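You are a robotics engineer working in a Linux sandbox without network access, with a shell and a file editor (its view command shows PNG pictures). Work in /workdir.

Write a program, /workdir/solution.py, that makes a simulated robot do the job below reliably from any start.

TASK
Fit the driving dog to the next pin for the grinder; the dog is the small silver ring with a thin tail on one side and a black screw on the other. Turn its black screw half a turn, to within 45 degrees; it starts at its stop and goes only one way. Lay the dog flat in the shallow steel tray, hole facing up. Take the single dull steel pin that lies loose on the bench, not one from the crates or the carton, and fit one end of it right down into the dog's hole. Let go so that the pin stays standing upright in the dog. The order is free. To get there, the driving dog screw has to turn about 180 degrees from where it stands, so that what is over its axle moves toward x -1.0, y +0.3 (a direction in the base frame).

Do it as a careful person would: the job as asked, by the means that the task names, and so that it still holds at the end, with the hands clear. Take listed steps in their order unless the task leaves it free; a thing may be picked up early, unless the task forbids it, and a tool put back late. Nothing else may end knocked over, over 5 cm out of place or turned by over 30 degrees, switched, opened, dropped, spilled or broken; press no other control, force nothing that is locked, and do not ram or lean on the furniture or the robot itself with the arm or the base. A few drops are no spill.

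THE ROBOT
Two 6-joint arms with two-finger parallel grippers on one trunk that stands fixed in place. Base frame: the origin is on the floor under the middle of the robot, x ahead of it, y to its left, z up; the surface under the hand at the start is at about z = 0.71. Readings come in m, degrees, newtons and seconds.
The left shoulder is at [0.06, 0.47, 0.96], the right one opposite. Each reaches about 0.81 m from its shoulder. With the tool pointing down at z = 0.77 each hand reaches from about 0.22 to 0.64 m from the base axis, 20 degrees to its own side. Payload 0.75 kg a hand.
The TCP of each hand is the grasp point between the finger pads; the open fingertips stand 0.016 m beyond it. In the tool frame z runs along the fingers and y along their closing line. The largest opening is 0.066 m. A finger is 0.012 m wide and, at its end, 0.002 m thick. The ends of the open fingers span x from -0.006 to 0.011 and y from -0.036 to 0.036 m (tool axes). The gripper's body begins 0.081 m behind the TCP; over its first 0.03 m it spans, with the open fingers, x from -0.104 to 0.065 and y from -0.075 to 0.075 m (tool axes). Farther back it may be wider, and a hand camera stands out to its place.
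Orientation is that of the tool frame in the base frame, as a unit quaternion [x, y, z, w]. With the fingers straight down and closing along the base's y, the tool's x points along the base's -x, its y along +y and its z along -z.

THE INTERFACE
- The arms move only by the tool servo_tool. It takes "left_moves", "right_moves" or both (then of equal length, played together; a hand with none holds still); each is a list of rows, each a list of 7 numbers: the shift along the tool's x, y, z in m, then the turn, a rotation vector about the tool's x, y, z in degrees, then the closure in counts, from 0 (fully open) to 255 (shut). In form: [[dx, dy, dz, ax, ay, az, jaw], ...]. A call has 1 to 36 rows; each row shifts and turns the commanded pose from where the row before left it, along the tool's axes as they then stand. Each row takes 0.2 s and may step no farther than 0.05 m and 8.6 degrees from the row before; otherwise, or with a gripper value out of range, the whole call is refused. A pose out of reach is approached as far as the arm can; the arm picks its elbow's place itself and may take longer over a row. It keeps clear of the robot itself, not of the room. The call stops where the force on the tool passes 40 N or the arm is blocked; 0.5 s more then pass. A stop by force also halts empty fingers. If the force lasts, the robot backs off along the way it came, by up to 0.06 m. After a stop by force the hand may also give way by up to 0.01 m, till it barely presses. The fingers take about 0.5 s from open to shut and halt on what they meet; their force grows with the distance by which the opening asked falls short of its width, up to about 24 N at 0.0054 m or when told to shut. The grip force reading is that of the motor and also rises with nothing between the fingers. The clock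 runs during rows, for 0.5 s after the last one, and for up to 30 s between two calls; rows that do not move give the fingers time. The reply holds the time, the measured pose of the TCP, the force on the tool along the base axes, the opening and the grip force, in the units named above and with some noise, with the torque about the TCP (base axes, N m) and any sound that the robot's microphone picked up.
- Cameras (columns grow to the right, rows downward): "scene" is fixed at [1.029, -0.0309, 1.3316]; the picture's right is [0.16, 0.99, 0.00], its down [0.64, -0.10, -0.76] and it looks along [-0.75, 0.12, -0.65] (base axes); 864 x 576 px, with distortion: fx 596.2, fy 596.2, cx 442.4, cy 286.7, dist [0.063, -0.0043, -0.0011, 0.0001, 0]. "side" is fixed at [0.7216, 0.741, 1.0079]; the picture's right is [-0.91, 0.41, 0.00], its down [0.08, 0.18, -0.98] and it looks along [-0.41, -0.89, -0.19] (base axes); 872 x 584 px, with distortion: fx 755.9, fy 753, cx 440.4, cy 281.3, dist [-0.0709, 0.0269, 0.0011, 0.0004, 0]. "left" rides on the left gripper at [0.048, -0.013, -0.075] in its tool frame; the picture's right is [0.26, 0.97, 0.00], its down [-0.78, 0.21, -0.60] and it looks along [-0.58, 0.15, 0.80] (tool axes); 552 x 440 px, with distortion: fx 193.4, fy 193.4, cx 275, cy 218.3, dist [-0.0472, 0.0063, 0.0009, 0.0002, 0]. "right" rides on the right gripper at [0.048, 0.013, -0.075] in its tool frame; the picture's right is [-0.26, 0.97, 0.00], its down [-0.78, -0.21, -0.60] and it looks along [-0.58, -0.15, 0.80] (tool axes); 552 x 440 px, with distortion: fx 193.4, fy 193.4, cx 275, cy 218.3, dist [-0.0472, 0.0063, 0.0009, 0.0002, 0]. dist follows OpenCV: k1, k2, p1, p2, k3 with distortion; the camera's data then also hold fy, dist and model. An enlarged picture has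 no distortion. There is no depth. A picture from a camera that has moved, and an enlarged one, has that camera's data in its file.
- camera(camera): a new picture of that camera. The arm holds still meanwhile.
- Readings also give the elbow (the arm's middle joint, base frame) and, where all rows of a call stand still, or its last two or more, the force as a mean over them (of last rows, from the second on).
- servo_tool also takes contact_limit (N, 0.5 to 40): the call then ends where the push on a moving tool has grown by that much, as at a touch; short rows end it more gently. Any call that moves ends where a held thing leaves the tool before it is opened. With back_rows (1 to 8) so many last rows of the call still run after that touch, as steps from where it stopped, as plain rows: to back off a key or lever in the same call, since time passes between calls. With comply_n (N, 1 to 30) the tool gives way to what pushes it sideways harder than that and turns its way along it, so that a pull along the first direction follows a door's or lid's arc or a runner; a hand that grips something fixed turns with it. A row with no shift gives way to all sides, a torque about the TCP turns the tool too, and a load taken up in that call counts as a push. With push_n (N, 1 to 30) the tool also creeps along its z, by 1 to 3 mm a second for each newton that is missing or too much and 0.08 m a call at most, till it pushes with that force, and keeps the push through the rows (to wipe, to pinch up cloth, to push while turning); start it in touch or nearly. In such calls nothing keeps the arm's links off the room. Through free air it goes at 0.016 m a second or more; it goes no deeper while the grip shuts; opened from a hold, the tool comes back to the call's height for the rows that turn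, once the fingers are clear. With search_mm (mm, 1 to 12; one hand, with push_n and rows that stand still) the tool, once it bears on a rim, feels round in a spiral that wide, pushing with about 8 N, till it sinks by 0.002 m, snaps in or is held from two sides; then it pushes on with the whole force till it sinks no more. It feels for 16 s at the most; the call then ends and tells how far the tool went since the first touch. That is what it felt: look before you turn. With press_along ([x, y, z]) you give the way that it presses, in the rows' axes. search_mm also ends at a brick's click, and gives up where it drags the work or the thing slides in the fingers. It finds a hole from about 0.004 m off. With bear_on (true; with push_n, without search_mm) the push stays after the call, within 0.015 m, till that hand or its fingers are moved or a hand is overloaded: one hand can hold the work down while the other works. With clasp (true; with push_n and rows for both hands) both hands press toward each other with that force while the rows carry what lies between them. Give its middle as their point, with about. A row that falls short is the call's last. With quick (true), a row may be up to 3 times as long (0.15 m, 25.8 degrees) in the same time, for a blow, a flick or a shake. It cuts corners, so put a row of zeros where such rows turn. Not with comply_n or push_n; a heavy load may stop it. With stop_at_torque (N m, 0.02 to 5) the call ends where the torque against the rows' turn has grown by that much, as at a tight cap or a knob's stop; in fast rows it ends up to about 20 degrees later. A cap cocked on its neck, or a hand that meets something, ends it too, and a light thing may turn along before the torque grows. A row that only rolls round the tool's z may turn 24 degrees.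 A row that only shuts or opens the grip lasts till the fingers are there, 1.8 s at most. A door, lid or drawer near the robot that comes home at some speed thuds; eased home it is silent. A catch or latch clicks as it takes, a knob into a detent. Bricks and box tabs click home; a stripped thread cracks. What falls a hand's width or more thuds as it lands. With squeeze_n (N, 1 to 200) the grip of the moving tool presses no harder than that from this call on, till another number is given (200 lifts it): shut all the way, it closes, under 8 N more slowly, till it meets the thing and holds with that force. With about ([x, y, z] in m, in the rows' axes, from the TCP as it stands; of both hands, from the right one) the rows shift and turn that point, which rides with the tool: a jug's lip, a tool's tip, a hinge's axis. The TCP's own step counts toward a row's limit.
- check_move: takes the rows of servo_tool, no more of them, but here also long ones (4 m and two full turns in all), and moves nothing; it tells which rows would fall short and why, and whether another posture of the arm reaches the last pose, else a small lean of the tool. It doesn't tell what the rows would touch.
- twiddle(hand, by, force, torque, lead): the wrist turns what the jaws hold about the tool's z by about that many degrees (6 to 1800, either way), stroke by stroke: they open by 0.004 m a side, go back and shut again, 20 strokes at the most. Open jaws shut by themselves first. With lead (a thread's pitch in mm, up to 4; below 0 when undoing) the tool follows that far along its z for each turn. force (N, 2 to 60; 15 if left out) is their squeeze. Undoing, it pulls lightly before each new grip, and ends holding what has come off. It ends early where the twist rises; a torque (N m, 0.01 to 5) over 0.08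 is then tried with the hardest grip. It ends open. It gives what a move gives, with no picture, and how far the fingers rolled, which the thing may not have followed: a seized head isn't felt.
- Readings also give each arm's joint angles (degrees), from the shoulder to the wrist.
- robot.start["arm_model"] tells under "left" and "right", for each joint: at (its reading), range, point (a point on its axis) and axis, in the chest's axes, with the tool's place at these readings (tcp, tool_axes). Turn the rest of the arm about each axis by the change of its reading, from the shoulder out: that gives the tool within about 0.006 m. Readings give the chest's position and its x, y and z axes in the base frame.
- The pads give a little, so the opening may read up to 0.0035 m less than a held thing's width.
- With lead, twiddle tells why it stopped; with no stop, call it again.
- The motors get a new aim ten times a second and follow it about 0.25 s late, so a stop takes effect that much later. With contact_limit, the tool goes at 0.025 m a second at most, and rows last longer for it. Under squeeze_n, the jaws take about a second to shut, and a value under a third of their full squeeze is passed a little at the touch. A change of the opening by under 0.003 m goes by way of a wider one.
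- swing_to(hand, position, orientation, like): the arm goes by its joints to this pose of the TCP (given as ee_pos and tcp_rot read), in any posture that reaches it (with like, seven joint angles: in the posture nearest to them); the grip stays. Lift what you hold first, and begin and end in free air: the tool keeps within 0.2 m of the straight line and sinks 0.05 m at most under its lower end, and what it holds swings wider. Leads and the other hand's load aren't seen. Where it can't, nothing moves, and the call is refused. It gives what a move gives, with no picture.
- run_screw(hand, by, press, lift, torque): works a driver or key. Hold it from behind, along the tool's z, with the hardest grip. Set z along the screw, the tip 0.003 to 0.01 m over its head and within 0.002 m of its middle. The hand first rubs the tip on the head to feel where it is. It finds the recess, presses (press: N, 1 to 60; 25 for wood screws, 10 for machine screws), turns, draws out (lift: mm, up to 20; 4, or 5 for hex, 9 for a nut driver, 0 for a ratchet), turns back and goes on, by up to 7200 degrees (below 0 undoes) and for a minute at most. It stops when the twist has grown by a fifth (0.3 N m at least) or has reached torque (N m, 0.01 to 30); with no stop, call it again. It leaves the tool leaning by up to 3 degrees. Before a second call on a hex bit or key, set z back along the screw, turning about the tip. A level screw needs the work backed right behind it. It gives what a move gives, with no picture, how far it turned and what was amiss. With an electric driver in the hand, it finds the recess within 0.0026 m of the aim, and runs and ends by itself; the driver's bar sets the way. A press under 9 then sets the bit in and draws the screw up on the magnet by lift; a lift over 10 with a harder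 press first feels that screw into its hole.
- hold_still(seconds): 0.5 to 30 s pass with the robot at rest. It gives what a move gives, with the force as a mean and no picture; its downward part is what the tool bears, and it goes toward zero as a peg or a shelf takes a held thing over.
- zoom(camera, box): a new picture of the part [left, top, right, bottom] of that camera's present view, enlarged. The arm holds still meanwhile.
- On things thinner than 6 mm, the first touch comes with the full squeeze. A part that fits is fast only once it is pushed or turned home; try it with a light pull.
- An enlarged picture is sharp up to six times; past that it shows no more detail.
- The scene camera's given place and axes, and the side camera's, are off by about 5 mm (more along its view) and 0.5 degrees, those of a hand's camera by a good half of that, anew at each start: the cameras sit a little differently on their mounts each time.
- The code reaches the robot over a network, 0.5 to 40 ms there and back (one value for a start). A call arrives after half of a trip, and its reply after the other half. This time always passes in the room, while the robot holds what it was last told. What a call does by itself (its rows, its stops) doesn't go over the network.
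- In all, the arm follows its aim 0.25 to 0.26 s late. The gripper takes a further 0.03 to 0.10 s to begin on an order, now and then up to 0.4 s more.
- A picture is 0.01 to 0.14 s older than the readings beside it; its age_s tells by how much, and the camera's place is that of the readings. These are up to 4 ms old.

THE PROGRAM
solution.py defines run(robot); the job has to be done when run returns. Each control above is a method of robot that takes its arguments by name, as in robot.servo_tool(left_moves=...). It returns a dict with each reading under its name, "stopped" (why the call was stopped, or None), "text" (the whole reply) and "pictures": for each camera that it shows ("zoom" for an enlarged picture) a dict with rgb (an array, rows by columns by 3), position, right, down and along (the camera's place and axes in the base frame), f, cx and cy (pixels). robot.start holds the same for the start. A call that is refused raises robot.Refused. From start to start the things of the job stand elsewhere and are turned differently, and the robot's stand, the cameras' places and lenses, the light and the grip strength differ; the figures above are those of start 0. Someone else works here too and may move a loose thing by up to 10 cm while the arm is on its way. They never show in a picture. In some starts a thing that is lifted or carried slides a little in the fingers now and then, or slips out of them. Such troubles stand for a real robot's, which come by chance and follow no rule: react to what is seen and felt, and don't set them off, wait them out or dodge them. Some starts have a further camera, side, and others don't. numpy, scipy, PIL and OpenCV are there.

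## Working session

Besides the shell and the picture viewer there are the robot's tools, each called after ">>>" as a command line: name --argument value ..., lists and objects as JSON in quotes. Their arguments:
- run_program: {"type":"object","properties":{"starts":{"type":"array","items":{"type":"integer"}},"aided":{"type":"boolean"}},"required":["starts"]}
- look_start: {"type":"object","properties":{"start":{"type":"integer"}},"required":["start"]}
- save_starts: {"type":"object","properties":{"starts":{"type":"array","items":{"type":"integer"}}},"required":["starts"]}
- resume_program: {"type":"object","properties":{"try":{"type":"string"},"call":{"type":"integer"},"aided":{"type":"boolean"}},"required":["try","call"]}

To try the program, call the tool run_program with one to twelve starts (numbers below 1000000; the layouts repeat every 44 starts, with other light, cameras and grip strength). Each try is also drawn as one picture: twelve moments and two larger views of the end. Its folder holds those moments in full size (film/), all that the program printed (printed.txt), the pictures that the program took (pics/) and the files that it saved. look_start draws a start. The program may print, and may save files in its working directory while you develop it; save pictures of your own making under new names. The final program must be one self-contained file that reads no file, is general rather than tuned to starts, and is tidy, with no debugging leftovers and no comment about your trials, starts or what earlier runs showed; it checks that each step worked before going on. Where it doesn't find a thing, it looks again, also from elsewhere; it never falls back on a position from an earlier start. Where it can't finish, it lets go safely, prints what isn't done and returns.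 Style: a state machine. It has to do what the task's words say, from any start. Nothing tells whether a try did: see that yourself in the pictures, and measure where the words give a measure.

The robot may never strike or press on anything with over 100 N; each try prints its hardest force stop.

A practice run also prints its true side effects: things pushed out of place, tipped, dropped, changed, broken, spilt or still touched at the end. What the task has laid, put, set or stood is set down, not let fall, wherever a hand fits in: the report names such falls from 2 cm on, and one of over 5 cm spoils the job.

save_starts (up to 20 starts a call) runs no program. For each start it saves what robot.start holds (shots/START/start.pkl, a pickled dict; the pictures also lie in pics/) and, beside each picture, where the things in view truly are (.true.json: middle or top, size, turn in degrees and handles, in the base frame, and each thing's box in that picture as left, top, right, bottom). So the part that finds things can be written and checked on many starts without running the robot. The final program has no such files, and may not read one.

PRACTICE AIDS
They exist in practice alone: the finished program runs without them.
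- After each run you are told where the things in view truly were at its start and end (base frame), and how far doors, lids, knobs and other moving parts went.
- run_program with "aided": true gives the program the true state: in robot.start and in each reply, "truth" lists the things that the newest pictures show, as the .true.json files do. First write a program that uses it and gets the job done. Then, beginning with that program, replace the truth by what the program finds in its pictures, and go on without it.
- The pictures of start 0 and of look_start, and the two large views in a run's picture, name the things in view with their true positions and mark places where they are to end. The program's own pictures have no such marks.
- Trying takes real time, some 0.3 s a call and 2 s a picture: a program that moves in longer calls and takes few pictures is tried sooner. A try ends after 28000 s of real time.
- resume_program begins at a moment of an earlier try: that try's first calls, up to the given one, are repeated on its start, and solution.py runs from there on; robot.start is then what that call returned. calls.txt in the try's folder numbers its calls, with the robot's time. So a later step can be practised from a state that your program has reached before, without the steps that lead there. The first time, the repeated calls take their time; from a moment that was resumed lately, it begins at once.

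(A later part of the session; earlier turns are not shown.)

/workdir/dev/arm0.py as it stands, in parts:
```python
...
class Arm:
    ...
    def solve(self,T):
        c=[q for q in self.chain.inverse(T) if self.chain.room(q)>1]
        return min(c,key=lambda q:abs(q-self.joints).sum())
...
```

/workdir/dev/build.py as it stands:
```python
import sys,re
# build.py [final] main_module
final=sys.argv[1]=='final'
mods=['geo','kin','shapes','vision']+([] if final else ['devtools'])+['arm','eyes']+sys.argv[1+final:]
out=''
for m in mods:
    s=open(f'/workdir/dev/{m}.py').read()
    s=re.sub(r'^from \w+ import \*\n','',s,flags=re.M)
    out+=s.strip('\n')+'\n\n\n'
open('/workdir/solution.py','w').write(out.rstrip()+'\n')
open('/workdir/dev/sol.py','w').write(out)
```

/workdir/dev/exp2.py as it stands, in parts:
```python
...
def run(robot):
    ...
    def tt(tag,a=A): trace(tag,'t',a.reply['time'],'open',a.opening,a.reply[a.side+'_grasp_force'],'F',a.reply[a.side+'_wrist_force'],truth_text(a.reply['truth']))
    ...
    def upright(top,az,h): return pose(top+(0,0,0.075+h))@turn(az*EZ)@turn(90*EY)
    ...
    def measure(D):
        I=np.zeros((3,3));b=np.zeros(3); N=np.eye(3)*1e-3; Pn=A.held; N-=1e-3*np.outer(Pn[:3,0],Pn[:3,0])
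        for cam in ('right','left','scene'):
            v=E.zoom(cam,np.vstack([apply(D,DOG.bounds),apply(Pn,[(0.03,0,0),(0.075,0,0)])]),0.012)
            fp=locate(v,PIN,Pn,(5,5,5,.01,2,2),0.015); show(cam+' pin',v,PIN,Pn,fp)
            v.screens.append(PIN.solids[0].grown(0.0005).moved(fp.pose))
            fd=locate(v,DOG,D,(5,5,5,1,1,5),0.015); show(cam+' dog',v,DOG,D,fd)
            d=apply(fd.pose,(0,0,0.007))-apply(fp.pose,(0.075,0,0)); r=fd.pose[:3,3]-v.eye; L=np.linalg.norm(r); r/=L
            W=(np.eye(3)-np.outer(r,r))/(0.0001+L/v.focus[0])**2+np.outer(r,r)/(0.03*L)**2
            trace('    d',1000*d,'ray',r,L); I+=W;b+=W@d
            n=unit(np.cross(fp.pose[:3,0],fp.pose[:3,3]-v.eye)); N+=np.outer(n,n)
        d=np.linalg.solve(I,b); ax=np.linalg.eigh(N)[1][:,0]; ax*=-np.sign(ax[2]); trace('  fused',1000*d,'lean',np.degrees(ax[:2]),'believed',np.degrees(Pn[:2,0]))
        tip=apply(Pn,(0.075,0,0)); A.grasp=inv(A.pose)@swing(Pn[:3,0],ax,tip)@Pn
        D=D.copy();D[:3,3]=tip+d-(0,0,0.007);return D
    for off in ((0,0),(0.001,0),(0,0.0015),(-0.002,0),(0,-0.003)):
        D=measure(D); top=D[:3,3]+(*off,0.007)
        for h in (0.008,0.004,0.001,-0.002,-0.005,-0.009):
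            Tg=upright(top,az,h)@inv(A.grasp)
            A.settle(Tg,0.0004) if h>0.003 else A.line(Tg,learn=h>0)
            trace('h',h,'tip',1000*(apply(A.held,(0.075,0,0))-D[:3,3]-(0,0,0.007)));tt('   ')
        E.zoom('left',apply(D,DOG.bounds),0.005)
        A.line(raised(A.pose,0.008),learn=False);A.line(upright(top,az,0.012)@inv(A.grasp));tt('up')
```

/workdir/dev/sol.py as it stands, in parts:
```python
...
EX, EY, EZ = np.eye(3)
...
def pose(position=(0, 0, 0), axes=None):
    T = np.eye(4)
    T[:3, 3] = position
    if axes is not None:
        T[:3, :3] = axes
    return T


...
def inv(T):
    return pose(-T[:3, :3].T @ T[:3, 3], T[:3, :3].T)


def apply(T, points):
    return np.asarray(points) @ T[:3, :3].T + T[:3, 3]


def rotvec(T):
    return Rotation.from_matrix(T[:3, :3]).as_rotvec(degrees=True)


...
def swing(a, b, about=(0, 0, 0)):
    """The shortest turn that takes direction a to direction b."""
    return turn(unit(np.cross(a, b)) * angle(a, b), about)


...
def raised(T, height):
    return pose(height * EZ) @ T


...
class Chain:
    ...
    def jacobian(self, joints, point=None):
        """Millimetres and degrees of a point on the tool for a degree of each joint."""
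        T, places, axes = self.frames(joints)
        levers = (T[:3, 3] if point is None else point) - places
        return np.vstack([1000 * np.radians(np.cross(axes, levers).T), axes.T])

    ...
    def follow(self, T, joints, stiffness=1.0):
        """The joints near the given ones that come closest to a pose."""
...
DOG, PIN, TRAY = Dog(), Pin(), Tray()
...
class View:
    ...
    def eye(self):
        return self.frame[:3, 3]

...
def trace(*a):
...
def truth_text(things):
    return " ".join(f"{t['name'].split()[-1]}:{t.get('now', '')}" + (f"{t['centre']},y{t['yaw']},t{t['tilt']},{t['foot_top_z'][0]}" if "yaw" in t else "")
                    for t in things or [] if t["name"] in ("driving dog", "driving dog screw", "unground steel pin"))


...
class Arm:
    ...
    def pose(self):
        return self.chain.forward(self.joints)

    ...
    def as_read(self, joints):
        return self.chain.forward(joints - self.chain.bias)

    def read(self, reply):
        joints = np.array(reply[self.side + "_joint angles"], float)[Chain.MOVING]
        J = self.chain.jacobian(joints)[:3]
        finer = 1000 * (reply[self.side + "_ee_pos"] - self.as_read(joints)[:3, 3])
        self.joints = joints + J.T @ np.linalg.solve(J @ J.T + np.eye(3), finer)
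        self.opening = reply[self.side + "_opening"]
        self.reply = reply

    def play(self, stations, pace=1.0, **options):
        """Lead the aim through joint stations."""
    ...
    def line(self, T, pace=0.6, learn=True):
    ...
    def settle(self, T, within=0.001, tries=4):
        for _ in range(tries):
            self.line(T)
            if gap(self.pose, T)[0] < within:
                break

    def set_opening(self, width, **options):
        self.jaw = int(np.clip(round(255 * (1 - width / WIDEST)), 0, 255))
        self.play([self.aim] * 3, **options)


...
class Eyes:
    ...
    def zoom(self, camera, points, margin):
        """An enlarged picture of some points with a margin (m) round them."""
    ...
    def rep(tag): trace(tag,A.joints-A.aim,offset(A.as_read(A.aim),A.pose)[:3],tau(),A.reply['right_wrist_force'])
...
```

```bash
cd /workdir; cat runs/015_start7/out.txt runs/015_start7/printed.txt | cut -c1-200
```

```text
hold [-0.26 -0.61 -0.15 -0.11  0.21  0.2 ] [ 0.99 -2.75  7.96] [-0.42 -1.79 -1.52 -0.15 -0.67 -0.07] [1.7, 0.6, 2.4]
hold [-0.24 -0.59 -0.07 -0.09  0.19  0.2 ] [ 0.81 -2.63  7.17] [ 0.15 -2.78 -2.04 -0.37 -0.92 -0.09] [0.5, 0.7, 3.7]
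hold [-0.23 -0.59 -0.04 -0.1   0.32  0.2 ] [ 0.79 -2.35  6.46] [-0.29 -2.16 -1.35 -0.16 -0.83 -0.09] [-0.6, -0.8, 2.6]
hold [-0.22 -0.57  0.05 -0.09  0.25  0.2 ] [ 0.63 -2.42  5.87] [ 0.06 -3.01 -1.86 -0.26 -1.01 -0.05] [-1.1, -0.6, 3.8]
hold [-0.23 -0.53  0.03 -0.1   0.31  0.2 ] [ 0.78 -2.25  5.26] [-0.63 -3.5  -1.97 -0.14 -1.28 -0.08] [-1.7, -2.2, 4.2]
hold [-0.21 -0.51  0.06 -0.1   0.31  0.2 ] [ 0.69 -2.15  4.76] [-0.13 -2.25 -1.32 -0.17 -0.81 -0.04] [-1.1, -1.0, 2.7]
long [-0.13 -0.16  0.22  0.01  0.41  0.3 ] [ 0.7  -1.04 -1.03] [-0.34 -0.65 -0.19  0.   -0.27 -0.07] [-1.0, -1.3, 0.7]
long [-0.11 -0.01  0.2   0.    0.4   0.3 ] [ 0.8  -0.64 -2.64] [-0.19 -0.95 -0.26  0.03 -0.4   0.01] [-1.9, -1.7, 0.9]
long [-0.11  0.1   0.17 -0.    0.41  0.3 ] [ 0.99 -0.45 -3.84] [ 0.   -0.96 -0.38 -0.08 -0.34 -0.05] [-1.4, -1.0, 1.1]
zero [-0.11  0.11  0.18 -0.    0.41  0.3 ] [ 0.99 -0.45 -3.94] [ 0.12  0.11  0.25  0.   -0.05 -0.02] [-1.2, -0.6, -0.4]
zero [-0.11  0.11  0.18 -0.    0.41  0.3 ] [ 0.99 -0.45 -3.94] [ 0.66 -0.64 -0.37 -0.19 -0.13 -0.02] [-0.8, 0.6, 0.9]
zero [-0.11  0.11  0.18 -0.    0.41  0.3 ] [ 0.99 -0.45 -3.94] [ 0.35 -0.45 -0.18 -0.08 -0.14  0.  ] [-1.0, -0.1, 0.5]
zero [-0.11  0.11  0.18 -0.    0.41  0.3 ] [ 0.99 -0.45 -3.94] [ 0.   -0.44 -0.14 -0.02 -0.15  0.  ] [-0.8, -0.6, 0.5]
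0.0001 [-0.11  0.11  0.18 -0.    0.41  0.3 ] [ 1.   -0.45 -4.03] [ 0.57 -0.56 -0.24 -0.12 -0.14 -0.  ] [-1.2, 0.2, 0.7]
0.0001 [-0.11  0.11  0.18 -0.    0.41  0.3 ] [ 1.   -0.44 -4.04] [-0.58 -0.07  0.1   0.11 -0.11 -0.01] [-0.3, -1.3, -0.1]
0.0001 [-0.11  0.11  0.19 -0.    0.41  0.3 ] [ 1.   -0.44 -4.13] [ 0.99  0.11  0.17 -0.24  0.09 -0.04] [-1.4, 0.7, -0.2]
0.0001 [-0.11  0.11  0.19 -0.    0.41  0.3 ] [ 1.   -0.44 -4.13] [-0.05 -0.45 -0.22 -0.05 -0.13 -0.04] [-0.3, -0.3, 0.6]
0.0001 [-0.11  0.12  0.2   0.    0.41  0.3 ] [ 1.   -0.44 -4.23] [-0.29 -0.83 -0.51 -0.03 -0.24 -0.06] [0.1, -0.4, 1.2]
0.0001 [-0.11  0.12  0.2   0.    0.41  0.3 ] [ 1.   -0.44 -4.23] [ 0.47 -0.16 -0.06 -0.13 -0.    0.  ] [-0.6, 0.3, 0.2]
long [-0.1   0.16  0.21  0.    0.38  0.4 ] [ 1.01 -0.43 -4.74] [ 0.38  0.22  0.2  -0.04  0.05  0.  ] [-0.7, 0.2, -0.4]
0.01 [-0.11  0.15  0.2  -0.01  0.37  0.39] [ 1.06 -0.53 -4.5 ] [-0.63  0.01 -0.08  0.13 -0.04  0.01] [1.0, -0.4, 0.0]
0.01 [-0.1   0.18  0.17  0.01  0.37  0.4 ] [ 1.03 -0.32 -4.63] [-0.36  0.02  0.61  0.13 -0.27 -0.03] [-3.2, -2.9, -0.8]
0.01 [-0.1   0.17  0.13 -0.01  0.37  0.39] [ 1.07 -0.32 -4.2 ] [-0.04 -0.81 -0.07  0.04 -0.42  0.03] [-2.7, -2.0, 0.5]
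0.01 [-0.09  0.17  0.13  0.    0.38  0.4 ] [ 1.02 -0.23 -4.33] [-1.14 -0.05  0.32  0.24 -0.23 -0.02] [-1.0, -2.8, -0.4]
0.01 [-0.11  0.15  0.1  -0.01  0.47  0.39] [ 1.16 -0.23 -4.1 ] [-0.04 -0.58 -0.05 -0.03 -0.31 -0.05] [-1.9, -1.4, 0.4]
0.01 [-0.08  0.17  0.07  0.11  0.46  0.4 ] [ 1.13 -0.12 -4.03] [-0.69 -1.34  0.36  0.2  -0.89  0.01] [-6.6, -6.0, 0.3]
long [ 0.03  0.4  -0.25  0.19  0.52  0.3 ] [ 1.19  1.35 -4.64] [ 0.19 -0.4  -0.05 -0.06 -0.17 -0.01] [-1.4, -0.7, 0.3]
0.05 [-0.01  0.36 -0.28  0.14  0.47  0.25] [ 1.32  0.96 -3.75] [ 0.01  0.63 -0.14 -0.11  0.55 -0.01] [3.7, 2.4, 0.1]
0.05 [ 0.05  0.4  -0.13  0.21  0.51  0.3 ] [ 0.89  1.46 -5.54] [ 0.81  0.93 -0.64 -0.26  0.88  0.04] [6.8, 6.2, 0.4]
0.05 [ 0.01  0.37 -0.12  0.16  0.35  0.25] [ 1.03  0.78 -4.74] [ 0.16 -0.25 -1.33 -0.21  0.68 -0.01] [7.4, 5.5, 2.4]
0.05 [ 0.05  0.41 -0.04  0.18  0.42  0.3 ] [ 0.79  1.25 -6.04] [-0.05 -0.13 -0.14  0.05  0.01  0.05] [0.4, 0.2, 0.3]
0.05 [ 0.    0.36 -0.12  0.14  0.35  0.25] [ 1.04  0.78 -4.64] [-0.36 -0.37  0.44  0.1  -0.38 -0.02] [-3.6, -3.3, -0.3]
0.05 [ 0.04  0.42 -0.09  0.19  0.41  0.3 ] [ 0.9   1.25 -5.83] [ 0.17  0.44  0.28  0.05 -0.01  0.03] [-0.5, 0.1, -0.9]
long [-0.04  0.37 -0.08  0.11  0.48  0.3 ] [ 1.31  0.67 -5.43] [ 0.28  0.17  0.17 -0.03  0.04 -0.  ] [-0.6, 0.1, -0.3]
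contact [-0.08  0.3  -0.08  0.05  0.44  0.25] [ 1.43  0.18 -4.35] [ 0.19 -0.45 -0.69 -0.17  0.37 -0.03] [3.0, 2.3, 1.8]
contact [-0.04  0.35 -0.01  0.11  0.48  0.3 ] [ 1.21  0.57 -5.64] [-0.5   0.73  0.33  0.15  0.29  0.  ] [1.5, 0.2, -0.7]
contact [-0.08  0.32 -0.05  0.06  0.34  0.25] [ 1.33  0.08 -4.65] [ 0.55 -0.24 -0.63 -0.2   0.48  0.01] [3.1, 3.0, 1.6]
contact [-0.01  0.38  0.02  0.11  0.38  0.3 ] [ 1.01  0.67 -6.03] [ 0.14  0.15 -0.06 -0.08  0.23 -0.01] [1.1, 0.9, 0.2]
contact [-0.06  0.31  0.    0.05  0.35  0.25] [ 1.12  0.27 -4.95] [-0.36  0.29 -0.36 -0.07  0.42 -0.07] [4.0, 2.1, 0.6]
contact [-0.    0.37  0.02  0.1   0.38  0.3 ] [ 0.92  0.77 -5.83] [-0.65 -0.42  0.48  0.19 -0.52 -0.01] [-4.0, -4.0, -0.5]
```

```bash
cd /workdir/dev; python3 - <<'EOF'
s=open('exp2.py').read()
s=s.replace("for cam in ('right','left','scene')","for cam in ('right','left')")
s=s[:s.index("    for off in")]+'''    def rep(tag): trace(tag,'tip',1000*(apply(A.held,(0.075,0,0))-D[:3,3]-(0,0,0.007)));tt('   ')
    for off,kw in (((0,0),dict(push_n=8,search_mm=4)),((-0.002,-0.002),dict(push_n=4,search_mm=4)),((0.001,-0.001),dict(push_n=12,search_mm=6)),((-0.001,-0.001),dict(push_n=2,search_mm=3))):
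        D=measure(D); top=D[:3,3]+(*off,0.007)
        for h in (0.006,0.002):
            A.settle(upright(top,az,h)@inv(A.grasp),0.0007)
        rep('hover')
        A.read(robot.servo_tool(right_moves=[[0,0,0,0,0,0,255]]*10,press_along=[float(x) for x in -A.pose[2,:3]],**kw))
        trace(kw,A.reply['stopped'],[l for l in A.reply['text'].split('\\n') if not l.startswith(('left','right_','chest','time'))])
        rep('after')
        E.zoom('left',apply(D,DOG.bounds),0.005)
        A.aim=A.joints.copy()
        A.play([A.chain.follow(raised(A.pose,0.04),A.joints)]); rep('raised')
        q=A.chain.follow(upright(top,az,0.025)@inv(A.grasp),A.joints); Tq=A.as_read(q)
        A.read(robot.swing_to(hand='right',position=Tq[:3,3].tolist(),orientation=Rotation.from_matrix(Tq[:3,:3]).as_quat().tolist())); A.aim=q; trace('swing',A.joints-q)
        A.line(upright(top,az,0.012)@inv(A.grasp));rep('up')
'''
open('exp2.py','w').write(s)
EOF
python3 build.py exp2
```

```text
(no output)
```

>>> run_program --starts '[7]' --aided true

```text
start 7: the program ran to its end; ended at 168 s after 79 calls; force stops 0; side effects: blank is still touched; picture: runs/016_start7/film.png
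truly, at the start (base frame, m): driving dog screw middle [0.418, 0.019, 0.717], turned to 0.0 degrees (shut 0.0, open 450.0); driving dog middle [0.386, -0.013, 0.717], turned 45.0 degrees; steel tray top [0.596, 0.0, 0.713], turned -107.0 degrees; unground steel pin middle [0.382, -0.183, 0.716], turned 44.0 degrees; driving dog bore top [0.398, -0.001, 0.71], turned 25.0 degrees; steel tray middle [0.596, 0.0, 0.722], turned -107.0 degrees; tool drawer middle [0.415, -0.1, 0.607], slid to 0.0 (shut 0.0, open 0.3)
truly, at the end (base frame, m): driving dog screw middle [0.408, -0.003, 0.717], turned to 0.0 degrees (shut 0.0, open 450.0); driving dog middle [0.371, -0.028, 0.717], turned 34.0 degrees; steel tray top [0.596, 0.0, 0.713], turned -107.0 degrees; unground steel pin middle [0.393, -0.008, 0.813], turned 71.0 degrees; driving dog bore top [0.385, -0.019, 0.71], turned 14.0 degrees; tool drawer middle [0.415, -0.1, 0.607], slid to 0.0 (shut 0.0, open 0.3); steel tray middle [0.596, 0.0, 0.722], turned -107.0 degrees; supplies drawer middle [0.415, 0.4, 0.607], slid to 0.0 (shut 0.0, open 0.3); rubber stamp middle [0.75, -0.02, 0.749], turned 90.0 degrees; index card middle [0.74, -0.16, 0.711], turned -90.0 degrees
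truly, parts that move: driving dog screw turns from 0 (shut) to 450 (open) degrees: 0 at the start, 0 to 0 on the way, 0 at the end; tool drawer slides from 0 (shut) to 300 (open) mm: 0 at the start, 0 to 0 on the way, 0 at the end; supplies drawer slides from 0 (shut) to 300 (open) mm: 0 at the start, 0 to 0 on the way, 0 at the end
```

```bash
cd /workdir; cat runs/016_start7/out.txt runs/016_start7/printed.txt | tail -n +27| grep -v '^  \[' | sed 's/screw:-*0.0//' | cut -c1-500
```

```text
over t 30.5 open 0.0112 33.2 F [1.0, 1.5, -2.5]  dog:[0.386, -0.013, 0.717],y45.0,t0,0.71 pin:[0.399, 0.002, 0.838],y45.0,t86,0.762
over t 33.8 open 0.0112 33.2 F [0.2, 0.6, -4.1]  dog:[0.386, -0.013, 0.717],y45.0,t0,0.71 pin:[0.398, 0.001, 0.81],y45.0,t86,0.734
    d [ 2.04  0.11 -9.25] ray [ 0.52  0.55 -0.65] 0.13513386667433563
    d [ 3.08  4.84 -8.  ] ray [ 0.36 -0.73 -0.58] 0.3023452250040641
  fused [  4.22   1.74 -10.76] lean [-2.91 -3.59] believed [ 0.04 -0.03]
hover tip [ 0.51 -0.31  1.56]
    t 43.8 open 0.0112 33.2 F [2.7, 1.9, -4.6]  dog:[0.386, -0.013, 0.717],y45.0,t0,0.71 pin:[0.399, -0.002, 0.8],y-102.0,t91,0.725
{'push_n': 8, 'search_mm': 4} None ["right joints allow a turn about the tool's z of: [170.0, -170.0]", 'the right tool went since the first touch: [-0.0019, -0.0051, -0.0048]']
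after tip [ 3.52  1.82 -3.73]
    t 61.8 open 0.0112 33.2 F [-2.3, -1.6, 15.1]  dog:[0.386, -0.013, 0.717],y45.0,t0,0.71 pin:[0.399, -0.005, 0.799],y-116.0,t95,0.723
raised tip [ -5.04 -13.39  -5.91]
    t 62.7 open 0.0112 32.5 F [5.8, 9.4, -13.9]  dog:[0.387, -0.016, 0.717],y44.0,t0,0.71 pin:[0.393, -0.017, 0.797],y-120.0,t100,0.722
swing [-0.2   2.76  0.77  0.14 -0.13 -0.08]
up tip [-2.77 -5.24  3.33]
    t 65.2 open 0.0112 32.9 F [-3.0, -4.0, -0.9]  dog:[0.385, -0.017, 0.717],y42.0,t0,0.71 pin:[0.396, -0.008, 0.806],y-119.0,t100,0.731
    d [-2.52 -6.64 -8.5 ] ray [ 0.56  0.6  -0.58] 0.12819023037640148
    d [-6.69 -3.49 -4.82] ray [ 0.36 -0.73 -0.58] 0.30570378650191243
  fused [-4.23 -7.76 -7.81] lean [4.77 7.88] believed [-0.63 -0.65]
hover tip [-2.42 -1.22  2.16]
    t 79.6 open 0.0112 33.2 F [1.5, 3.8, 0.4]  dog:[0.382, -0.02, 0.717],y41.0,t0,0.71 pin:[0.395, -0.006, 0.799],y71.0,t89,0.724
{'push_n': 4, 'search_mm': 4} None ["right joints allow a turn about the tool's z of: [170.0, -170.0]", 'the right tool went since the first touch: [0.0037, -0.0016, -0.0029]']
after tip [ 3.67  0.85 -1.26]
    t 97.1 open 0.0112 33.3 F [-0.1, 5.7, 5.3]  dog:[0.38, -0.017, 0.717],y41.0,t0,0.71 pin:[0.4, -0.007, 0.799],y17.0,t89,0.724
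raised tip [ -1.94 -11.67  11.06]
    t 98.0 open 0.0112 32.7 F [7.4, 10.7, -11.9]  dog:[0.38, -0.017, 0.717],y41.0,t0,0.71 pin:[0.397, -0.015, 0.811],y51.0,t88,0.736
swing [-0.33  1.16  0.71 -1.27  0.07  0.79]
up tip [-4.   -5.98  4.53]
    t 100.3 open 0.0112 32.9 F [1.4, 1.9, -5.1]  dog:[0.38, -0.017, 0.717],y41.0,t0,0.71 pin:[0.395, -0.01, 0.804],y47.0,t88,0.729
    d [-1.68  4.03 -3.21] ray [ 0.49  0.58 -0.65] 0.13602877327389185
    d [-1.69  8.92 -2.76] ray [ 0.34 -0.74 -0.58] 0.3049482711946996
  fused [-0.23  5.79 -5.17] lean [-1.51 -2.  ] believed [-0.55 -0.8 ]
hover tip [ 1.77 -1.94  1.7 ]
    t 113.1 open 0.0112 32.6 F [-2.3, -5.5, -2.8]  dog:[0.38, -0.017, 0.717],y41.0,t0,0.71 pin:[0.394, -0.009, 0.801],y-132.0,t90,0.726
{'push_n': 12, 'search_mm': 6} None ["right joints allow a turn about the tool's z of: [170.0, -170.0]", 'the right tool went since the first touch: [0.0019, 0.0001, -0.0043]']
after tip [ 9.19  6.1  -4.55]
    t 131.0 open 0.0112 33.0 F [-2.5, 5.6, 15.4]  dog:[0.38, -0.017, 0.717],y41.0,t0,0.71 pin:[0.399, -0.005, 0.799],y25.0,t88,0.724
raised tip [  5.13 -12.49  -4.31]
    t 132.0 open 0.0112 32.8 F [5.7, 10.4, -13.4]  dog:[0.38, -0.017, 0.717],y41.0,t0,0.71 pin:[0.398, -0.019, 0.799],y52.0,t87,0.724
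swing [-0.21  2.54  0.65 -0.06  0.15  0.07]
up tip [-0.23 -2.49 10.59]
    t 134.5 open 0.0112 33.1 F [-3.8, -3.3, -4.1]  dog:[0.38, -0.017, 0.717],y41.0,t0,0.71 pin:[0.393, -0.009, 0.814],y52.0,t87,0.739
    d [  0.34   2.99 -13.41] ray [ 0.5   0.57 -0.65] 0.13779203504782475
    d [  0.48   8.4  -12.56] ray [ 0.34 -0.74 -0.58] 0.3050162421198513
  fused [  2.05   4.82 -15.4 ] lean [-1.58 -2.44] believed [ 0.01 -0.08]
hover tip [-1.48 -1.75  1.05]
    t 144.6 open 0.0112 33.1 F [1.3, 2.5, -2.3]  dog:[0.38, -0.017, 0.717],y41.0,t0,0.71 pin:[0.391, -0.009, 0.8],y-60.0,t90,0.725
{'push_n': 2, 'search_mm': 3} None ["right joints allow a turn about the tool's z of: [180.0, -170.0]", 'the right tool went since the first touch: [0.0003, 0.0007, -0.0019]']
after tip [  3.34   4.35 -15.35]
    t 164.3 open 0.0112 32.7 F [3.0, 5.9, 6.6]  dog:[0.381, -0.016, 0.717],y38.0,t0,0.71 pin:[0.394, -0.006, 0.785],y150.0,t90,0.71
raised tip [-4.99 -6.39 -5.91]
    t 165.3 open 0.0112 33.4 F [6.9, 9.8, -12.9]  dog:[0.374, -0.024, 0.717],y35.0,t0,0.71 pin:[0.388, -0.013, 0.794],y70.0,t88,0.719
swing [ 0.03  2.72  0.25  0.48  0.   -0.55]
up tip [ 0.41 -0.72 12.7 ]
    t 167.8 open 0.0112 33.5 F [-1.1, -5.4, -2.1]  dog:[0.371, -0.028, 0.717],y34.0,t0,0.71 pin:[0.393, -0.008, 0.813],y71.0,t89,0.738
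```

```bash
cd /workdir/dev; python3 - <<'EOF'
s=open('exp2.py').read()
s=s[:s.index("    for off,kw in")]+'''    TAU=np.array([13,36,8,20,7,60.]); BAND=np.array([.28,.9,.53,.35,.42,.25]); LOG=[]
    def creep(top,depth,n):
        acc=np.zeros(6)
        for k in range(n):
            P=A.held; tip=apply(P,(0.075,0,0)); e=np.r_[1000*(top-tip),rotvec(swing(P[:3,0],-EZ))]
            h=-e[2]; lat=np.hypot(e[0],e[1])
            J=A.chain.jacobian(A.joints,tip)*BAND/TAU; W=np.array([1,1,.5,1,1,.2]); Jw=J*W[:,None]
            K=np.linalg.solve(Jw.T@Jw+1e-4*np.eye(6),Jw.T*W)
            acc[:2]+=0.03*np.clip(e[:2],-.5,.5)
            v=np.r_[0.4*e[:2],0,0.05*e[3:]]+acc
            u=K@v; u*=min(1,0.8/abs(u).max())
            goal=depth if (lat<0.3 or h<-1.5) else min(1.0,h)
            w=K@np.r_[0,0,np.clip(0.4*(goal-h),-0.3,0.3),0,0,0]; w*=min(1,0.8/max(abs(w).max(),1e-9))
            u=np.clip(u+w,-.9,.9)
            aim=A.joints+A.lag.mean(0)+u*BAND; q=A.joints.copy(); t=A.reply['time']
            A.play([aim+0.02,aim-0.02,aim]); LOG.append((q,aim,A.joints.copy(),A.reply['time']-t,A.reply['right_wrist_force'],A.reply['right_torque']))
            if k%3==0: trace(k,-e[:5],u,A.reply['right_wrist_force'],truth_text(A.reply['truth'])[10:])
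            if h<depth+0.5: break
    for off,dep,n in (((0,0),-15,75),((-0.0005,0.0005),-4,40),((0.0009,-0.0009),-4,40)):
        D=measure(D); top=D[:3,3]+(*off,0.007)
        A.settle(upright(top,az,0.006)@inv(A.grasp),0.001)
        A.settle(upright(top,az,0.003)@inv(A.grasp),0.001)
        D=measure(D); top=D[:3,3]+(*off,0.007)
        rep('hover')
        creep(top,dep,n)
        rep('after')
        E.zoom('left',apply(D,DOG.bounds),0.005)
        A.line(raised(A.pose,0.02));rep('up')
        A.line(upright(top,az,0.012)@inv(A.grasp))
    _pickle.dump(LOG,open('log.pkl','wb'))
'''
open('exp2.py','w').write(s)
EOF
python3 build.py exp2
```

```text
(no output)
```

>>> run_program --starts '[7]' --aided true

```text
start 7: the program ran to its end; ended at 246 s after 211 calls; force stops 0; side effects: blank is still touched; picture: runs/017_start7/film.png
truly, at the start (base frame, m): driving dog screw middle [0.418, 0.019, 0.717], turned to 0.0 degrees (shut 0.0, open 450.0); driving dog middle [0.386, -0.013, 0.717], turned 45.0 degrees; steel tray top [0.596, 0.0, 0.713], turned -107.0 degrees; unground steel pin middle [0.382, -0.183, 0.716], turned 44.0 degrees; driving dog bore top [0.398, -0.001, 0.71], turned 25.0 degrees; steel tray middle [0.596, 0.0, 0.722], turned -107.0 degrees; tool drawer middle [0.415, -0.1, 0.607], slid to 0.0 (shut 0.0, open 0.3)
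truly, at the end (base frame, m): driving dog screw middle [0.418, 0.019, 0.717], turned to 0.0 degrees (shut 0.0, open 450.0); driving dog middle [0.386, -0.013, 0.717], turned 45.0 degrees; steel tray top [0.596, 0.0, 0.713], turned -107.0 degrees; unground steel pin middle [0.395, -0.002, 0.81], turned -65.0 degrees; driving dog bore top [0.398, -0.001, 0.71], turned 25.0 degrees; tool drawer middle [0.415, -0.1, 0.607], slid to 0.0 (shut 0.0, open 0.3); steel tray middle [0.596, 0.0, 0.722], turned -107.0 degrees; supplies drawer middle [0.415, 0.4, 0.607], slid to 0.0 (shut 0.0, open 0.3); rubber stamp middle [0.75, -0.02, 0.749], turned 90.0 degrees; index card middle [0.74, -0.16, 0.711], turned -90.0 degrees
truly, parts that move: driving dog screw turns from 0 (shut) to 450 (open) degrees: 0 at the start, 0 to 0 on the way, 0 at the end; tool drawer slides from 0 (shut) to 300 (open) mm: 0 at the start, 0 to 0 on the way, 0 at the end; supplies drawer slides from 0 (shut) to 300 (open) mm: 0 at the start, 0 to 0 on the way, 0 at the end
```

```bash
cd /workdir; cat runs/017_start7/out.txt runs/017_start7/printed.txt | tail -n +27| grep -v '^  \[' | sed 's/screw:-*0.0//' | cut -c1-500
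```

```text
over t 31.5 open 0.0112 33.1 F [0.3, 0.8, -3.2]  dog:[0.386, -0.013, 0.717],y45.0,t0,0.71 pin:[0.396, -0.001, 0.837],y29.0,t88,0.762
over t 36.1 open 0.0112 33.2 F [0.2, 2.3, -2.1]  dog:[0.386, -0.013, 0.717],y45.0,t0,0.71 pin:[0.397, -0.001, 0.811],y19.0,t89,0.736
    d [  2.06  -0.27 -11.22] ray [ 0.52  0.56 -0.65] 0.13542993722662766
    d [  2.28   3.14 -10.69] ray [ 0.36 -0.73 -0.58] 0.30303473281751925
  fused [  3.29   0.91 -12.5 ] lean [-1.55 -1.05] believed [0.03 0.06]
    d [-0.41 -0.81 -2.12] ray [ 0.54  0.6  -0.59] 0.1263440881963402
    d [-0.13 -0.16  8.09] ray [ 0.36 -0.73 -0.58] 0.3029935504583668
  fused [-0.06 -4.09  3.12] lean [ 0.05 -0.06] believed [ 0.09 -0.01]
hover tip [ 0.06  4.09 -3.12]
    t 46.0 open 0.0112 33.3 F [1.1, 2.1, -3.4]  dog:[0.386, -0.013, 0.717],y45.0,t0,0.71 pin:[0.398, -0.001, 0.802],y-79.0,t90,0.727
0 [ 0.06  4.09 -3.12 -0.06 -0.05] [-0.71  0.    0.67 -0.04 -0.69 -0.04] [2.4, 5.5, -2.6] dog:[0.386, -0.013, 0.717],y45.0,t0,0.71 pin:[0.398, -0.001, 0.802],y-84.0,t90,0.727
3 [ 0.57  4.07 -2.78 -0.02 -0.17] [-0.52  0.    0.66 -0.03 -0.67 -0.03] [-0.3, 2.6, -3.6] dog:[0.386, -0.013, 0.717],y45.0,t0,0.71 pin:[0.398, -0.002, 0.802],y-87.0,t90,0.727
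6 [ 0.67  3.87 -2.66  0.06 -0.23] [-0.46  0.    0.65 -0.03 -0.65 -0.03] [2.3, 3.4, -2.0] dog:[0.386, -0.013, 0.717],y45.0,t0,0.71 pin:[0.399, -0.002, 0.802],y-93.0,t91,0.727
9 [ 1.15  2.81 -2.68  0.03 -0.21] [-0.23  0.    0.65 -0.03 -0.66 -0.02] [4.6, 6.1, -4.3] dog:[0.386, -0.013, 0.717],y45.0,t0,0.71 pin:[0.399, -0.003, 0.802],y-86.0,t91,0.727
12 [ 0.48  2.49 -2.89 -0.09 -0.25] [-0.37  0.    0.66  0.02 -0.67 -0.01] [4.6, 8.6, -4.7] dog:[0.386, -0.013, 0.717],y45.0,t0,0.71 pin:[0.398, -0.003, 0.802],y-91.0,t90,0.727
15 [ 0.34  2.08 -2.88 -0.02 -0.28] [-0.36  0.    0.65  0.03 -0.65 -0.01] [2.3, 2.6, -4.3] dog:[0.386, -0.013, 0.717],y45.0,t0,0.71 pin:[0.398, -0.003, 0.802],y-93.0,t91,0.727
18 [ 0.57  1.78 -2.98  0.   -0.23] [-0.22  0.    0.65  0.   -0.65 -0.01] [1.6, 5.1, -3.7] dog:[0.386, -0.013, 0.717],y45.0,t0,0.71 pin:[0.398, -0.004, 0.801],y-86.0,t91,0.726
21 [ 0.04  1.51 -3.26  0.02 -0.3 ] [-0.38  0.    0.64  0.04 -0.63 -0.  ] [3.4, 6.4, -2.1] dog:[0.386, -0.013, 0.717],y45.0,t0,0.71 pin:[0.398, -0.004, 0.801],y-91.0,t91,0.726
24 [ 0.43  0.65 -3.24 -0.03 -0.38] [-0.04  0.    0.63  0.11 -0.62  0.04] [2.4, 5.2, -2.8] dog:[0.386, -0.013, 0.717],y45.0,t0,0.71 pin:[0.398, -0.005, 0.801],y-103.0,t91,0.726
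27 [-0.17 -0.42 -3.94 -0.01 -0.38] [ 0.19  0.    0.57  0.37 -0.48  0.17] [5.3, 6.0, -2.9] dog:[0.386, -0.013, 0.717],y45.0,t0,0.71 pin:[0.397, -0.006, 0.801],y-104.0,t91,0.726
30 [-0.27 -0.66 -4.04 -0.02 -0.44] [ 0.55  0.09  0.4   0.77 -0.26  0.36] [5.4, 6.2, -3.4] dog:[0.386, -0.013, 0.717],y45.0,t0,0.71 pin:[0.397, -0.006, 0.801],y-104.0,t91,0.726
33 [-0.24 -1.01 -3.86  0.03 -0.36] [ 0.79  0.72 -0.17  0.47  0.04  0.24] [-0.4, -2.1, -1.5] dog:[0.386, -0.013, 0.717],y45.0,t0,0.71 pin:[0.397, -0.006, 0.8],y-95.0,t91,0.725
36 [-0.48 -0.72 -4.05 -0.09 -0.51] [ 0.24  0.81 -0.23  0.78  0.06  0.35] [-0.6, -2.0, 1.3] dog:[0.386, -0.013, 0.717],y45.0,t0,0.71 pin:[0.397, -0.006, 0.8],y-102.0,t91,0.725
39 [-0.16 -0.8  -4.17 -0.15 -0.53] [ 0.63  0.83 -0.21  0.78 -0.    0.37] [-3.4, -6.2, 1.3] dog:[0.386, -0.013, 0.717],y45.0,t0,0.71 pin:[0.398, -0.006, 0.8],y-102.0,t91,0.725
42 [-0.56 -0.58 -4.9  -0.18 -0.27] [ 0.03  0.9  -0.5   0.72  0.06  0.32] [-3.2, -3.2, 4.2] dog:[0.386, -0.013, 0.717],y45.0,t0,0.71 pin:[0.397, -0.006, 0.8],y-98.0,t90,0.725
45 [-1.28  0.08 -4.69 -0.29 -0.46] [-0.82  0.9  -0.26  0.55 -0.09  0.21] [-4.4, -5.4, 3.0] dog:[0.386, -0.013, 0.717],y45.0,t0,0.71 pin:[0.398, -0.006, 0.8],y-112.0,t90,0.725
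48 [-0.51 -0.03 -5.16 -0.41 -0.64] [-0.22  0.75 -0.05  0.77 -0.23  0.33] [-3.1, -3.0, 0.4] dog:[0.386, -0.013, 0.717],y45.0,t0,0.71 pin:[0.397, -0.006, 0.799],y-133.0,t90,0.724
51 [ 0.03 -0.9  -5.39 -0.37 -0.49] [ 0.78  0.9  -0.4   0.73 -0.04  0.35] [-3.7, -5.3, 3.8] dog:[0.386, -0.013, 0.717],y45.0,t0,0.71 pin:[0.398, -0.006, 0.799],y-109.0,t90,0.724
54 [-0.04  0.06 -5.28 -0.22 -0.41] [ 0.2   0.46  0.21  0.77 -0.36  0.35] [-0.7, 1.1, 0.5] dog:[0.386, -0.013, 0.717],y45.0,t0,0.71 pin:[0.397, -0.005, 0.8],y-98.0,t91,0.725
57 [ 0.92  0.31 -4.1   0.14 -0.52] [ 0.53  0.    0.54  0.23 -0.43  0.12] [1.8, 0.5, -3.2] dog:[0.386, -0.013, 0.717],y45.0,t0,0.71 pin:[0.398, -0.006, 0.8],y-103.0,t91,0.725
60 [ 0.47  0.26 -4.2   0.12 -0.49] [ 0.41  0.    0.53  0.28 -0.4   0.14] [3.3, 5.3, -4.0] dog:[0.386, -0.013, 0.717],y45.0,t0,0.71 pin:[0.398, -0.005, 0.8],y-105.0,t91,0.725
63 [-0.16  0.13 -4.32  0.08 -0.46] [ 0.05  0.    0.44  0.58 -0.24  0.26] [2.2, 4.0, -2.7] dog:[0.386, -0.013, 0.717],y45.0,t0,0.71 pin:[0.397, -0.006, 0.8],y-108.0,t91,0.725
66 [-0.46 -0.07 -4.31  0.05 -0.56] [-0.2   0.5  -0.05  0.77  0.09  0.33] [0.9, 0.3, 0.9] dog:[0.386, -0.013, 0.717],y45.0,t0,0.71 pin:[0.397, -0.006, 0.801],y-113.0,t91,0.725
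69 [ 0.67 -0.07 -3.84  0.23 -0.73] [ 0.7  -0.    0.42  0.46 -0.2   0.24] [3.4, 3.1, -2.3] dog:[0.386, -0.013, 0.717],y45.0,t0,0.71 pin:[0.398, -0.006, 0.801],y-113.0,t91,0.726
72 [ 0.56  0.18 -3.62  0.29 -0.8 ] [ 0.45  0.    0.44  0.39 -0.23  0.19] [3.4, 4.9, -3.8] dog:[0.386, -0.013, 0.717],y45.0,t0,0.71 pin:[0.397, -0.006, 0.801],y-117.0,t91,0.726
after tip [ 0.17 -0.3  -3.74]
    t 131.5 open 0.0112 32.7 F [2.0, 2.0, -3.0]  dog:[0.386, -0.013, 0.717],y45.0,t0,0.71 pin:[0.397, -0.006, 0.801],y-116.0,t91,0.726
up tip [ 0.52 -2.27 14.47]
    t 133.2 open 0.0112 33.0 F [0.6, 1.4, -3.8]  dog:[0.386, -0.013, 0.717],y45.0,t0,0.71 pin:[0.397, -0.008, 0.819],y-126.0,t91,0.744
    d [ -0.78   4.21 -15.4 ] ray [ 0.5   0.59 -0.64] 0.13799719541587205
    d [ -1.4    7.53 -14.58] ray [ 0.36 -0.73 -0.58] 0.30349448433715603
  fused [ -0.15   5.12 -16.45] lean [-0.39  0.07] believed [-0.06 -0.04]
    d [ 0.79 -0.68 -1.6 ] ray [ 0.55  0.59 -0.59] 0.1270389425219843
    d [ 0.3   1.6  -0.72] ray [ 0.36 -0.73 -0.58] 0.30385084023215264
  fused [ 1.2  -0.18 -2.11] lean [ 0.13 -0.32] believed [ 0.09 -0.22]
hover tip [-1.2   0.18  2.11]
    t 140.9 open 0.0112 32.5 F [-1.6, -0.8, -4.0]  dog:[0.386, -0.013, 0.717],y45.0,t0,0.71 pin:[0.397, -0.001, 0.801],y-99.0,t90,0.726
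0 [-0.7  -0.32  2.11 -0.32 -0.13] [-0.44  0.9  -0.74  0.45  0.06  0.17] [-8.4, -8.5, 3.7] dog:[0.386, -0.013, 0.717],y45.0,t0,0.71 pin:[0.398, -0.001, 0.802],y-98.0,t91,0.727
3 [ 1.44  0.08  4.16  0.01 -0.6 ] [ 0.78  0.19  0.39  0.35 -0.37  0.18] [2.0, 3.3, -3.4] dog:[0.386, -0.013, 0.717],y45.0,t0,0.71 pin:[0.397, 0.0, 0.804],y-133.0,t91,0.729
6 [ 0.12  0.87  4.52  0.08 -0.78] [-0.34  0.    0.47  0.57 -0.3   0.23] [3.5, 4.9, -3.8] dog:[0.386, -0.013, 0.717],y45.0,t0,0.71 pin:[0.397, -0.001, 0.803],y-133.0,t91,0.728
9 [ 1.15  0.2   4.44  0.09 -0.87] [ 0.64  0.    0.49  0.52 -0.33  0.25] [2.8, 2.8, -3.3] dog:[0.386, -0.013, 0.717],y45.0,t0,0.71 pin:[0.397, -0.001, 0.804],y-133.0,t91,0.729
12 [ 0.57  0.26  4.34  0.11 -0.87] [ 0.35  0.    0.46  0.6  -0.27  0.28] [3.2, 5.5, -3.8] dog:[0.386, -0.013, 0.717],y45.0,t0,0.71 pin:[0.397, -0.001, 0.804],y-134.0,t91,0.728
15 [ 0.34  0.04  4.33  0.1  -0.86] [ 0.47  0.02  0.4   0.77 -0.17  0.36] [-0.9, 1.1, -2.9] dog:[0.386, -0.013, 0.717],y45.0,t0,0.71 pin:[0.397, -0.002, 0.804],y-134.0,t91,0.728
18 [-0.48  0.15  4.52  0.13 -0.77] [-0.37  0.32  0.09  0.77  0.06  0.32] [-1.3, 0.9, -1.8] dog:[0.386, -0.013, 0.717],y45.0,t0,0.71 pin:[0.397, -0.002, 0.803],y-130.0,t91,0.728
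21 [-0.02 -0.1   4.53  0.3  -0.64] [0.42 0.   0.2  0.73 0.24 0.34] [1.9, 0.4, -4.9] dog:[0.386, -0.013, 0.717],y45.0,t0,0.71 pin:[0.397, -0.002, 0.803],y-121.0,t91,0.728
24 [-0.48 -0.77  3.44  0.   -0.43] [ 0.46  0.9  -0.89  0.74  0.53  0.34] [-5.9, -9.8, 3.9] dog:[0.386, -0.013, 0.717],y45.0,t0,0.71 pin:[0.397, -0.001, 0.803],y-118.0,t91,0.728
27 [ 0.28  0.07  3.96  0.06 -0.47] [ 0.5   0.    0.49  0.5  -0.33  0.23] [3.9, 3.2, -2.5] dog:[0.386, -0.013, 0.717],y45.0,t0,0.71 pin:[0.397, -0.002, 0.803],y-120.0,t91,0.728
30 [ 0.17  0.11  4.18  0.1  -0.54] [ 0.38  0.    0.45  0.54 -0.26  0.25] [3.7, 2.4, -3.2] dog:[0.386, -0.013, 0.717],y45.0,t0,0.71 pin:[0.397, -0.001, 0.803],y-120.0,t91,0.728
33 [ 0.01  0.17  4.19  0.14 -0.57] [ 0.17  0.    0.42  0.55 -0.2   0.24] [1.6, 3.3, -0.8] dog:[0.386, -0.013, 0.717],y45.0,t0,0.71 pin:[0.397, -0.001, 0.803],y-124.0,t91,0.728
36 [-0.07  0.02  4.3   0.11 -0.6 ] [ 0.21  0.03  0.35  0.77 -0.09  0.34] [1.4, 2.6, -1.5] dog:[0.386, -0.013, 0.717],y45.0,t0,0.71 pin:[0.397, -0.002, 0.803],y-124.0,t91,0.728
39 [-0.07  0.02  4.3   0.11 -0.6 ] [ 0.19  0.05  0.33  0.77 -0.08  0.34] [0.9, 2.5, -3.0] dog:[0.386, -0.013, 0.717],y45.0,t0,0.71 pin:[0.397, -0.002, 0.804],y-124.0,t91,0.729
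after tip [-0.4   0.72  4.62]
    t 187.7 open 0.0112 33.0 F [0.9, 2.5, -3.0]  dog:[0.386, -0.013, 0.717],y45.0,t0,0.71 pin:[0.397, -0.002, 0.804],y-124.0,t91,0.729
up tip [-1.66  0.28 24.49]
    t 189.5 open 0.0112 33.2 F [-0.1, 1.9, -1.8]  dog:[0.386, -0.013, 0.717],y45.0,t0,0.71 pin:[0.396, -0.001, 0.823],y-132.0,t91,0.748
    d [ -0.62  -2.14 -12.2 ] ray [ 0.52  0.57 -0.64] 0.13273250578547716
    d [ -1.16   1.6  -11.68] ray [ 0.36 -0.73 -0.58] 0.30340485038842263
  fused [  0.22  -0.97 -13.62] lean [0.09 0.27] believed [0.15 0.09]
    d [-1.1   0.85  1.09] ray [ 0.53  0.61 -0.58] 0.12660330151644508
    d [-1.44  3.22 -0.44] ray [ 0.36 -0.73 -0.58] 0.30350352074154024
  fused [-0.58  2.31 -0.74] lean [ 0.13 -0.26] believed [ 0.06 -0.14]
hover tip [ 0.58 -2.31  0.74]
    t 196.0 open 0.0112 32.6 F [2.0, 1.7, -3.9]  dog:[0.386, -0.013, 0.717],y45.0,t0,0.71 pin:[0.398, -0.003, 0.801],y-102.0,t90,0.726
0 [-0.32 -1.41  0.74 -0.26 -0.13] [ 0.44  0.8  -0.71  0.26  0.39  0.13] [-4.2, -4.7, 3.2] dog:[0.386, -0.013, 0.717],y45.0,t0,0.71 pin:[0.397, -0.002, 0.801],y-85.0,t90,0.726
3 [-1.31  0.04  0.89 -0.14 -0.06] [-0.8   0.49 -0.44  0.16  0.25  0.04] [-2.2, -0.9, 1.5] dog:[0.386, -0.013, 0.717],y45.0,t0,0.71 pin:[0.398, -0.002, 0.802],y-98.0,t91,0.726
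6 [ 0.05 -0.4   1.41 -0.13 -0.26] [ 0.29  0.9  -0.67  0.67  0.2   0.3 ] [-7.6, -9.0, 2.6] dog:[0.386, -0.013, 0.717],y45.0,t0,0.71 pin:[0.397, -0.001, 0.801],y-123.0,t90,0.726
9 [-1.27  0.72  1.31 -0.27 -0.38] [-0.83  0.88 -0.18  0.24 -0.15  0.07] [-1.7, -0.7, 1.2] dog:[0.386, -0.013, 0.717],y45.0,t0,0.71 pin:[0.397, -0.001, 0.801],y-126.0,t91,0.726
12 [-0.23  0.14  1.14 -0.24 -0.42] [-0.83  0.88 -0.18  0.7  -0.14  0.27] [-4.0, -3.8, 5.7] dog:[0.386, -0.013, 0.717],y45.0,t0,0.71 pin:[0.399, -0.002, 0.802],y-124.0,t91,0.727
15 [ 0.59  0.27  1.9  -0.   -0.51] [-0.11  0.    0.51  0.58 -0.37  0.24] [2.4, 2.5, -3.5] dog:[0.386, -0.013, 0.717],y45.0,t0,0.71 pin:[0.399, -0.002, 0.802],y-124.0,t91,0.727
18 [ 0.2   0.49  2.02  0.02 -0.6 ] [-0.59  0.    0.49  0.62 -0.33  0.24] [1.2, 2.7, -2.7] dog:[0.386, -0.013, 0.717],y45.0,t0,0.71 pin:[0.398, -0.002, 0.802],y-130.0,t91,0.727
21 [ 0.38 -0.09  2.01 -0.07 -0.67] [ 0.06  0.35  0.19  0.75 -0.19  0.33] [1.2, 2.5, -1.8] dog:[0.386, -0.013, 0.717],y45.0,t0,0.71 pin:[0.398, -0.002, 0.802],y-133.0,t91,0.727
24 [-0.29  0.25  2.02  0.01 -0.64] [-0.83  0.43  0.09  0.69 -0.07  0.27] [0.3, -0.4, -0.5] dog:[0.386, -0.013, 0.717],y45.0,t0,0.71 pin:[0.399, -0.002, 0.802],y-132.0,t91,0.727
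27 [ 0.35 -0.2   2.04  0.05 -0.67] [ 0.22  0.37  0.11  0.74 -0.04  0.33] [1.9, 2.3, -2.0] dog:[0.386, -0.013, 0.717],y45.0,t0,0.71 pin:[0.398, -0.002, 0.802],y-126.0,t91,0.727
30 [-0.04 -0.12  1.83  0.11 -0.53] [-0.31  0.48 -0.05  0.74  0.13  0.31] [-1.0, -0.1, 0.8] dog:[0.386, -0.013, 0.717],y45.0,t0,0.71 pin:[0.399, -0.002, 0.802],y-116.0,t91,0.727
33 [ 0.14 -0.12  1.93  0.21 -0.41] [-0.02  0.29  0.08  0.47  0.11  0.2 ] [0.4, -1.7, -3.2] dog:[0.386, -0.013, 0.717],y45.0,t0,0.71 pin:[0.398, -0.002, 0.802],y-114.0,t91,0.727
36 [-0.09  0.03  1.84  0.14 -0.48] [-0.51  0.32  0.06  0.69  0.11  0.28] [-1.0, 1.0, 0.1] dog:[0.386, -0.013, 0.717],y45.0,t0,0.71 pin:[0.398, -0.002, 0.802],y-118.0,t91,0.727
39 [-0.25  0.11  1.84  0.11 -0.52] [-0.8   0.42 -0.    0.74  0.11  0.29] [-2.0, 0.2, 0.8] dog:[0.386, -0.013, 0.717],y45.0,t0,0.71 pin:[0.398, -0.002, 0.802],y-124.0,t91,0.727
after tip [ 1.1  -1.14  1.84]
    t 242.4 open 0.0112 33.4 F [-2.0, 0.2, 0.8]  dog:[0.386, -0.013, 0.717],y45.0,t0,0.71 pin:[0.398, -0.002, 0.802],y-124.0,t91,0.727
up tip [-0.02 -2.23 19.78]
    t 244.2 open 0.0112 33.2 F [-0.4, -2.2, -4.3]  dog:[0.386, -0.013, 0.717],y45.0,t0,0.71 pin:[0.397, -0.003, 0.82],y-135.0,t91,0.745
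```

```bash
cd /workdir/dev; python3 - <<'EOF'
s=open('exp2.py').read()
s=s[:s.index("    TAU=")]+'''    def rep(tag): trace(tag,'tip',1000*(apply(A.held,(0.075,0,0))-D[:3,3]-(0,0,0.007)),A.opening,A.reply['right_grasp_force'],A.reply['right_wrist_force'],truth_text(A.reply['truth'])[10:])
    for off in ((0,0),(-0.0007,0.0007),(0.001,0.001),(0.0014,-0.0014),(-0.0017,-0.0017)):
        D=measure(D); top=D[:3,3]+(*off,0.007)
        A.settle(upright(top,az,0.006)@inv(A.grasp),0.001)
        A.settle(upright(top,az,0.002)@inv(A.grasp),0.0007,6)
        rep('hover')
        A.set_opening(0,squeeze_n=3);rep('light')
        for h in (-0.001,-0.004,-0.008,-0.012,-0.016):
            A.line(upright(top,az,h)@inv(A.grasp),learn=False);rep(h)
            if apply(A.held,(0.075,0,0))[2]-top[2]>h+0.005: break
        E.zoom('left',apply(D,DOG.bounds),0.005)
        A.set_opening(0,squeeze_n=200)
        A.line(raised(A.pose,0.02));rep('up')
        A.settle(upright(top,az,0.014)@inv(A.grasp),0.002)
'''
open('exp2.py','w').write(s)
EOF
python3 build.py exp2
```

```text
(no output)
```

>>> run_program --starts '[7]' --aided true

```text
start 7: the program ran to its end; ended at 139 s after 107 calls; force stops 0; side effects: blank is still touched; picture: runs/018_start7/film.png
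truly, at the start (base frame, m): driving dog screw middle [0.418, 0.019, 0.717], turned to 0.0 degrees (shut 0.0, open 450.0); driving dog middle [0.386, -0.013, 0.717], turned 45.0 degrees; steel tray top [0.596, 0.0, 0.713], turned -107.0 degrees; unground steel pin middle [0.382, -0.183, 0.716], turned 44.0 degrees; driving dog bore top [0.398, -0.001, 0.71], turned 25.0 degrees; steel tray middle [0.596, 0.0, 0.722], turned -107.0 degrees; tool drawer middle [0.415, -0.1, 0.607], slid to 0.0 (shut 0.0, open 0.3)
truly, at the end (base frame, m): driving dog screw middle [0.418, 0.018, 0.717], turned to 0.0 degrees (shut 0.0, open 450.0); driving dog middle [0.386, -0.014, 0.717], turned 45.0 degrees; steel tray top [0.596, 0.0, 0.713], turned -107.0 degrees; unground steel pin middle [0.397, -0.005, 0.816], turned 54.0 degrees; driving dog bore top [0.398, -0.002, 0.71], turned 25.0 degrees; tool drawer middle [0.415, -0.1, 0.607], slid to 0.0 (shut 0.0, open 0.3); steel tray middle [0.596, 0.0, 0.722], turned -107.0 degrees; supplies drawer middle [0.415, 0.4, 0.607], slid to 0.0 (shut 0.0, open 0.3); rubber stamp middle [0.75, -0.02, 0.749], turned 90.0 degrees; index card middle [0.74, -0.16, 0.711], turned -90.0 degrees
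truly, parts that move: driving dog screw turns from 0 (shut) to 450 (open) degrees: 0 at the start, 0 to 0 on the way, 0 at the end; tool drawer slides from 0 (shut) to 300 (open) mm: 0 at the start, 0 to 0 on the way, 0 at the end; supplies drawer slides from 0 (shut) to 300 (open) mm: 0 at the start, 0 to 0 on the way, 0 at the end
```

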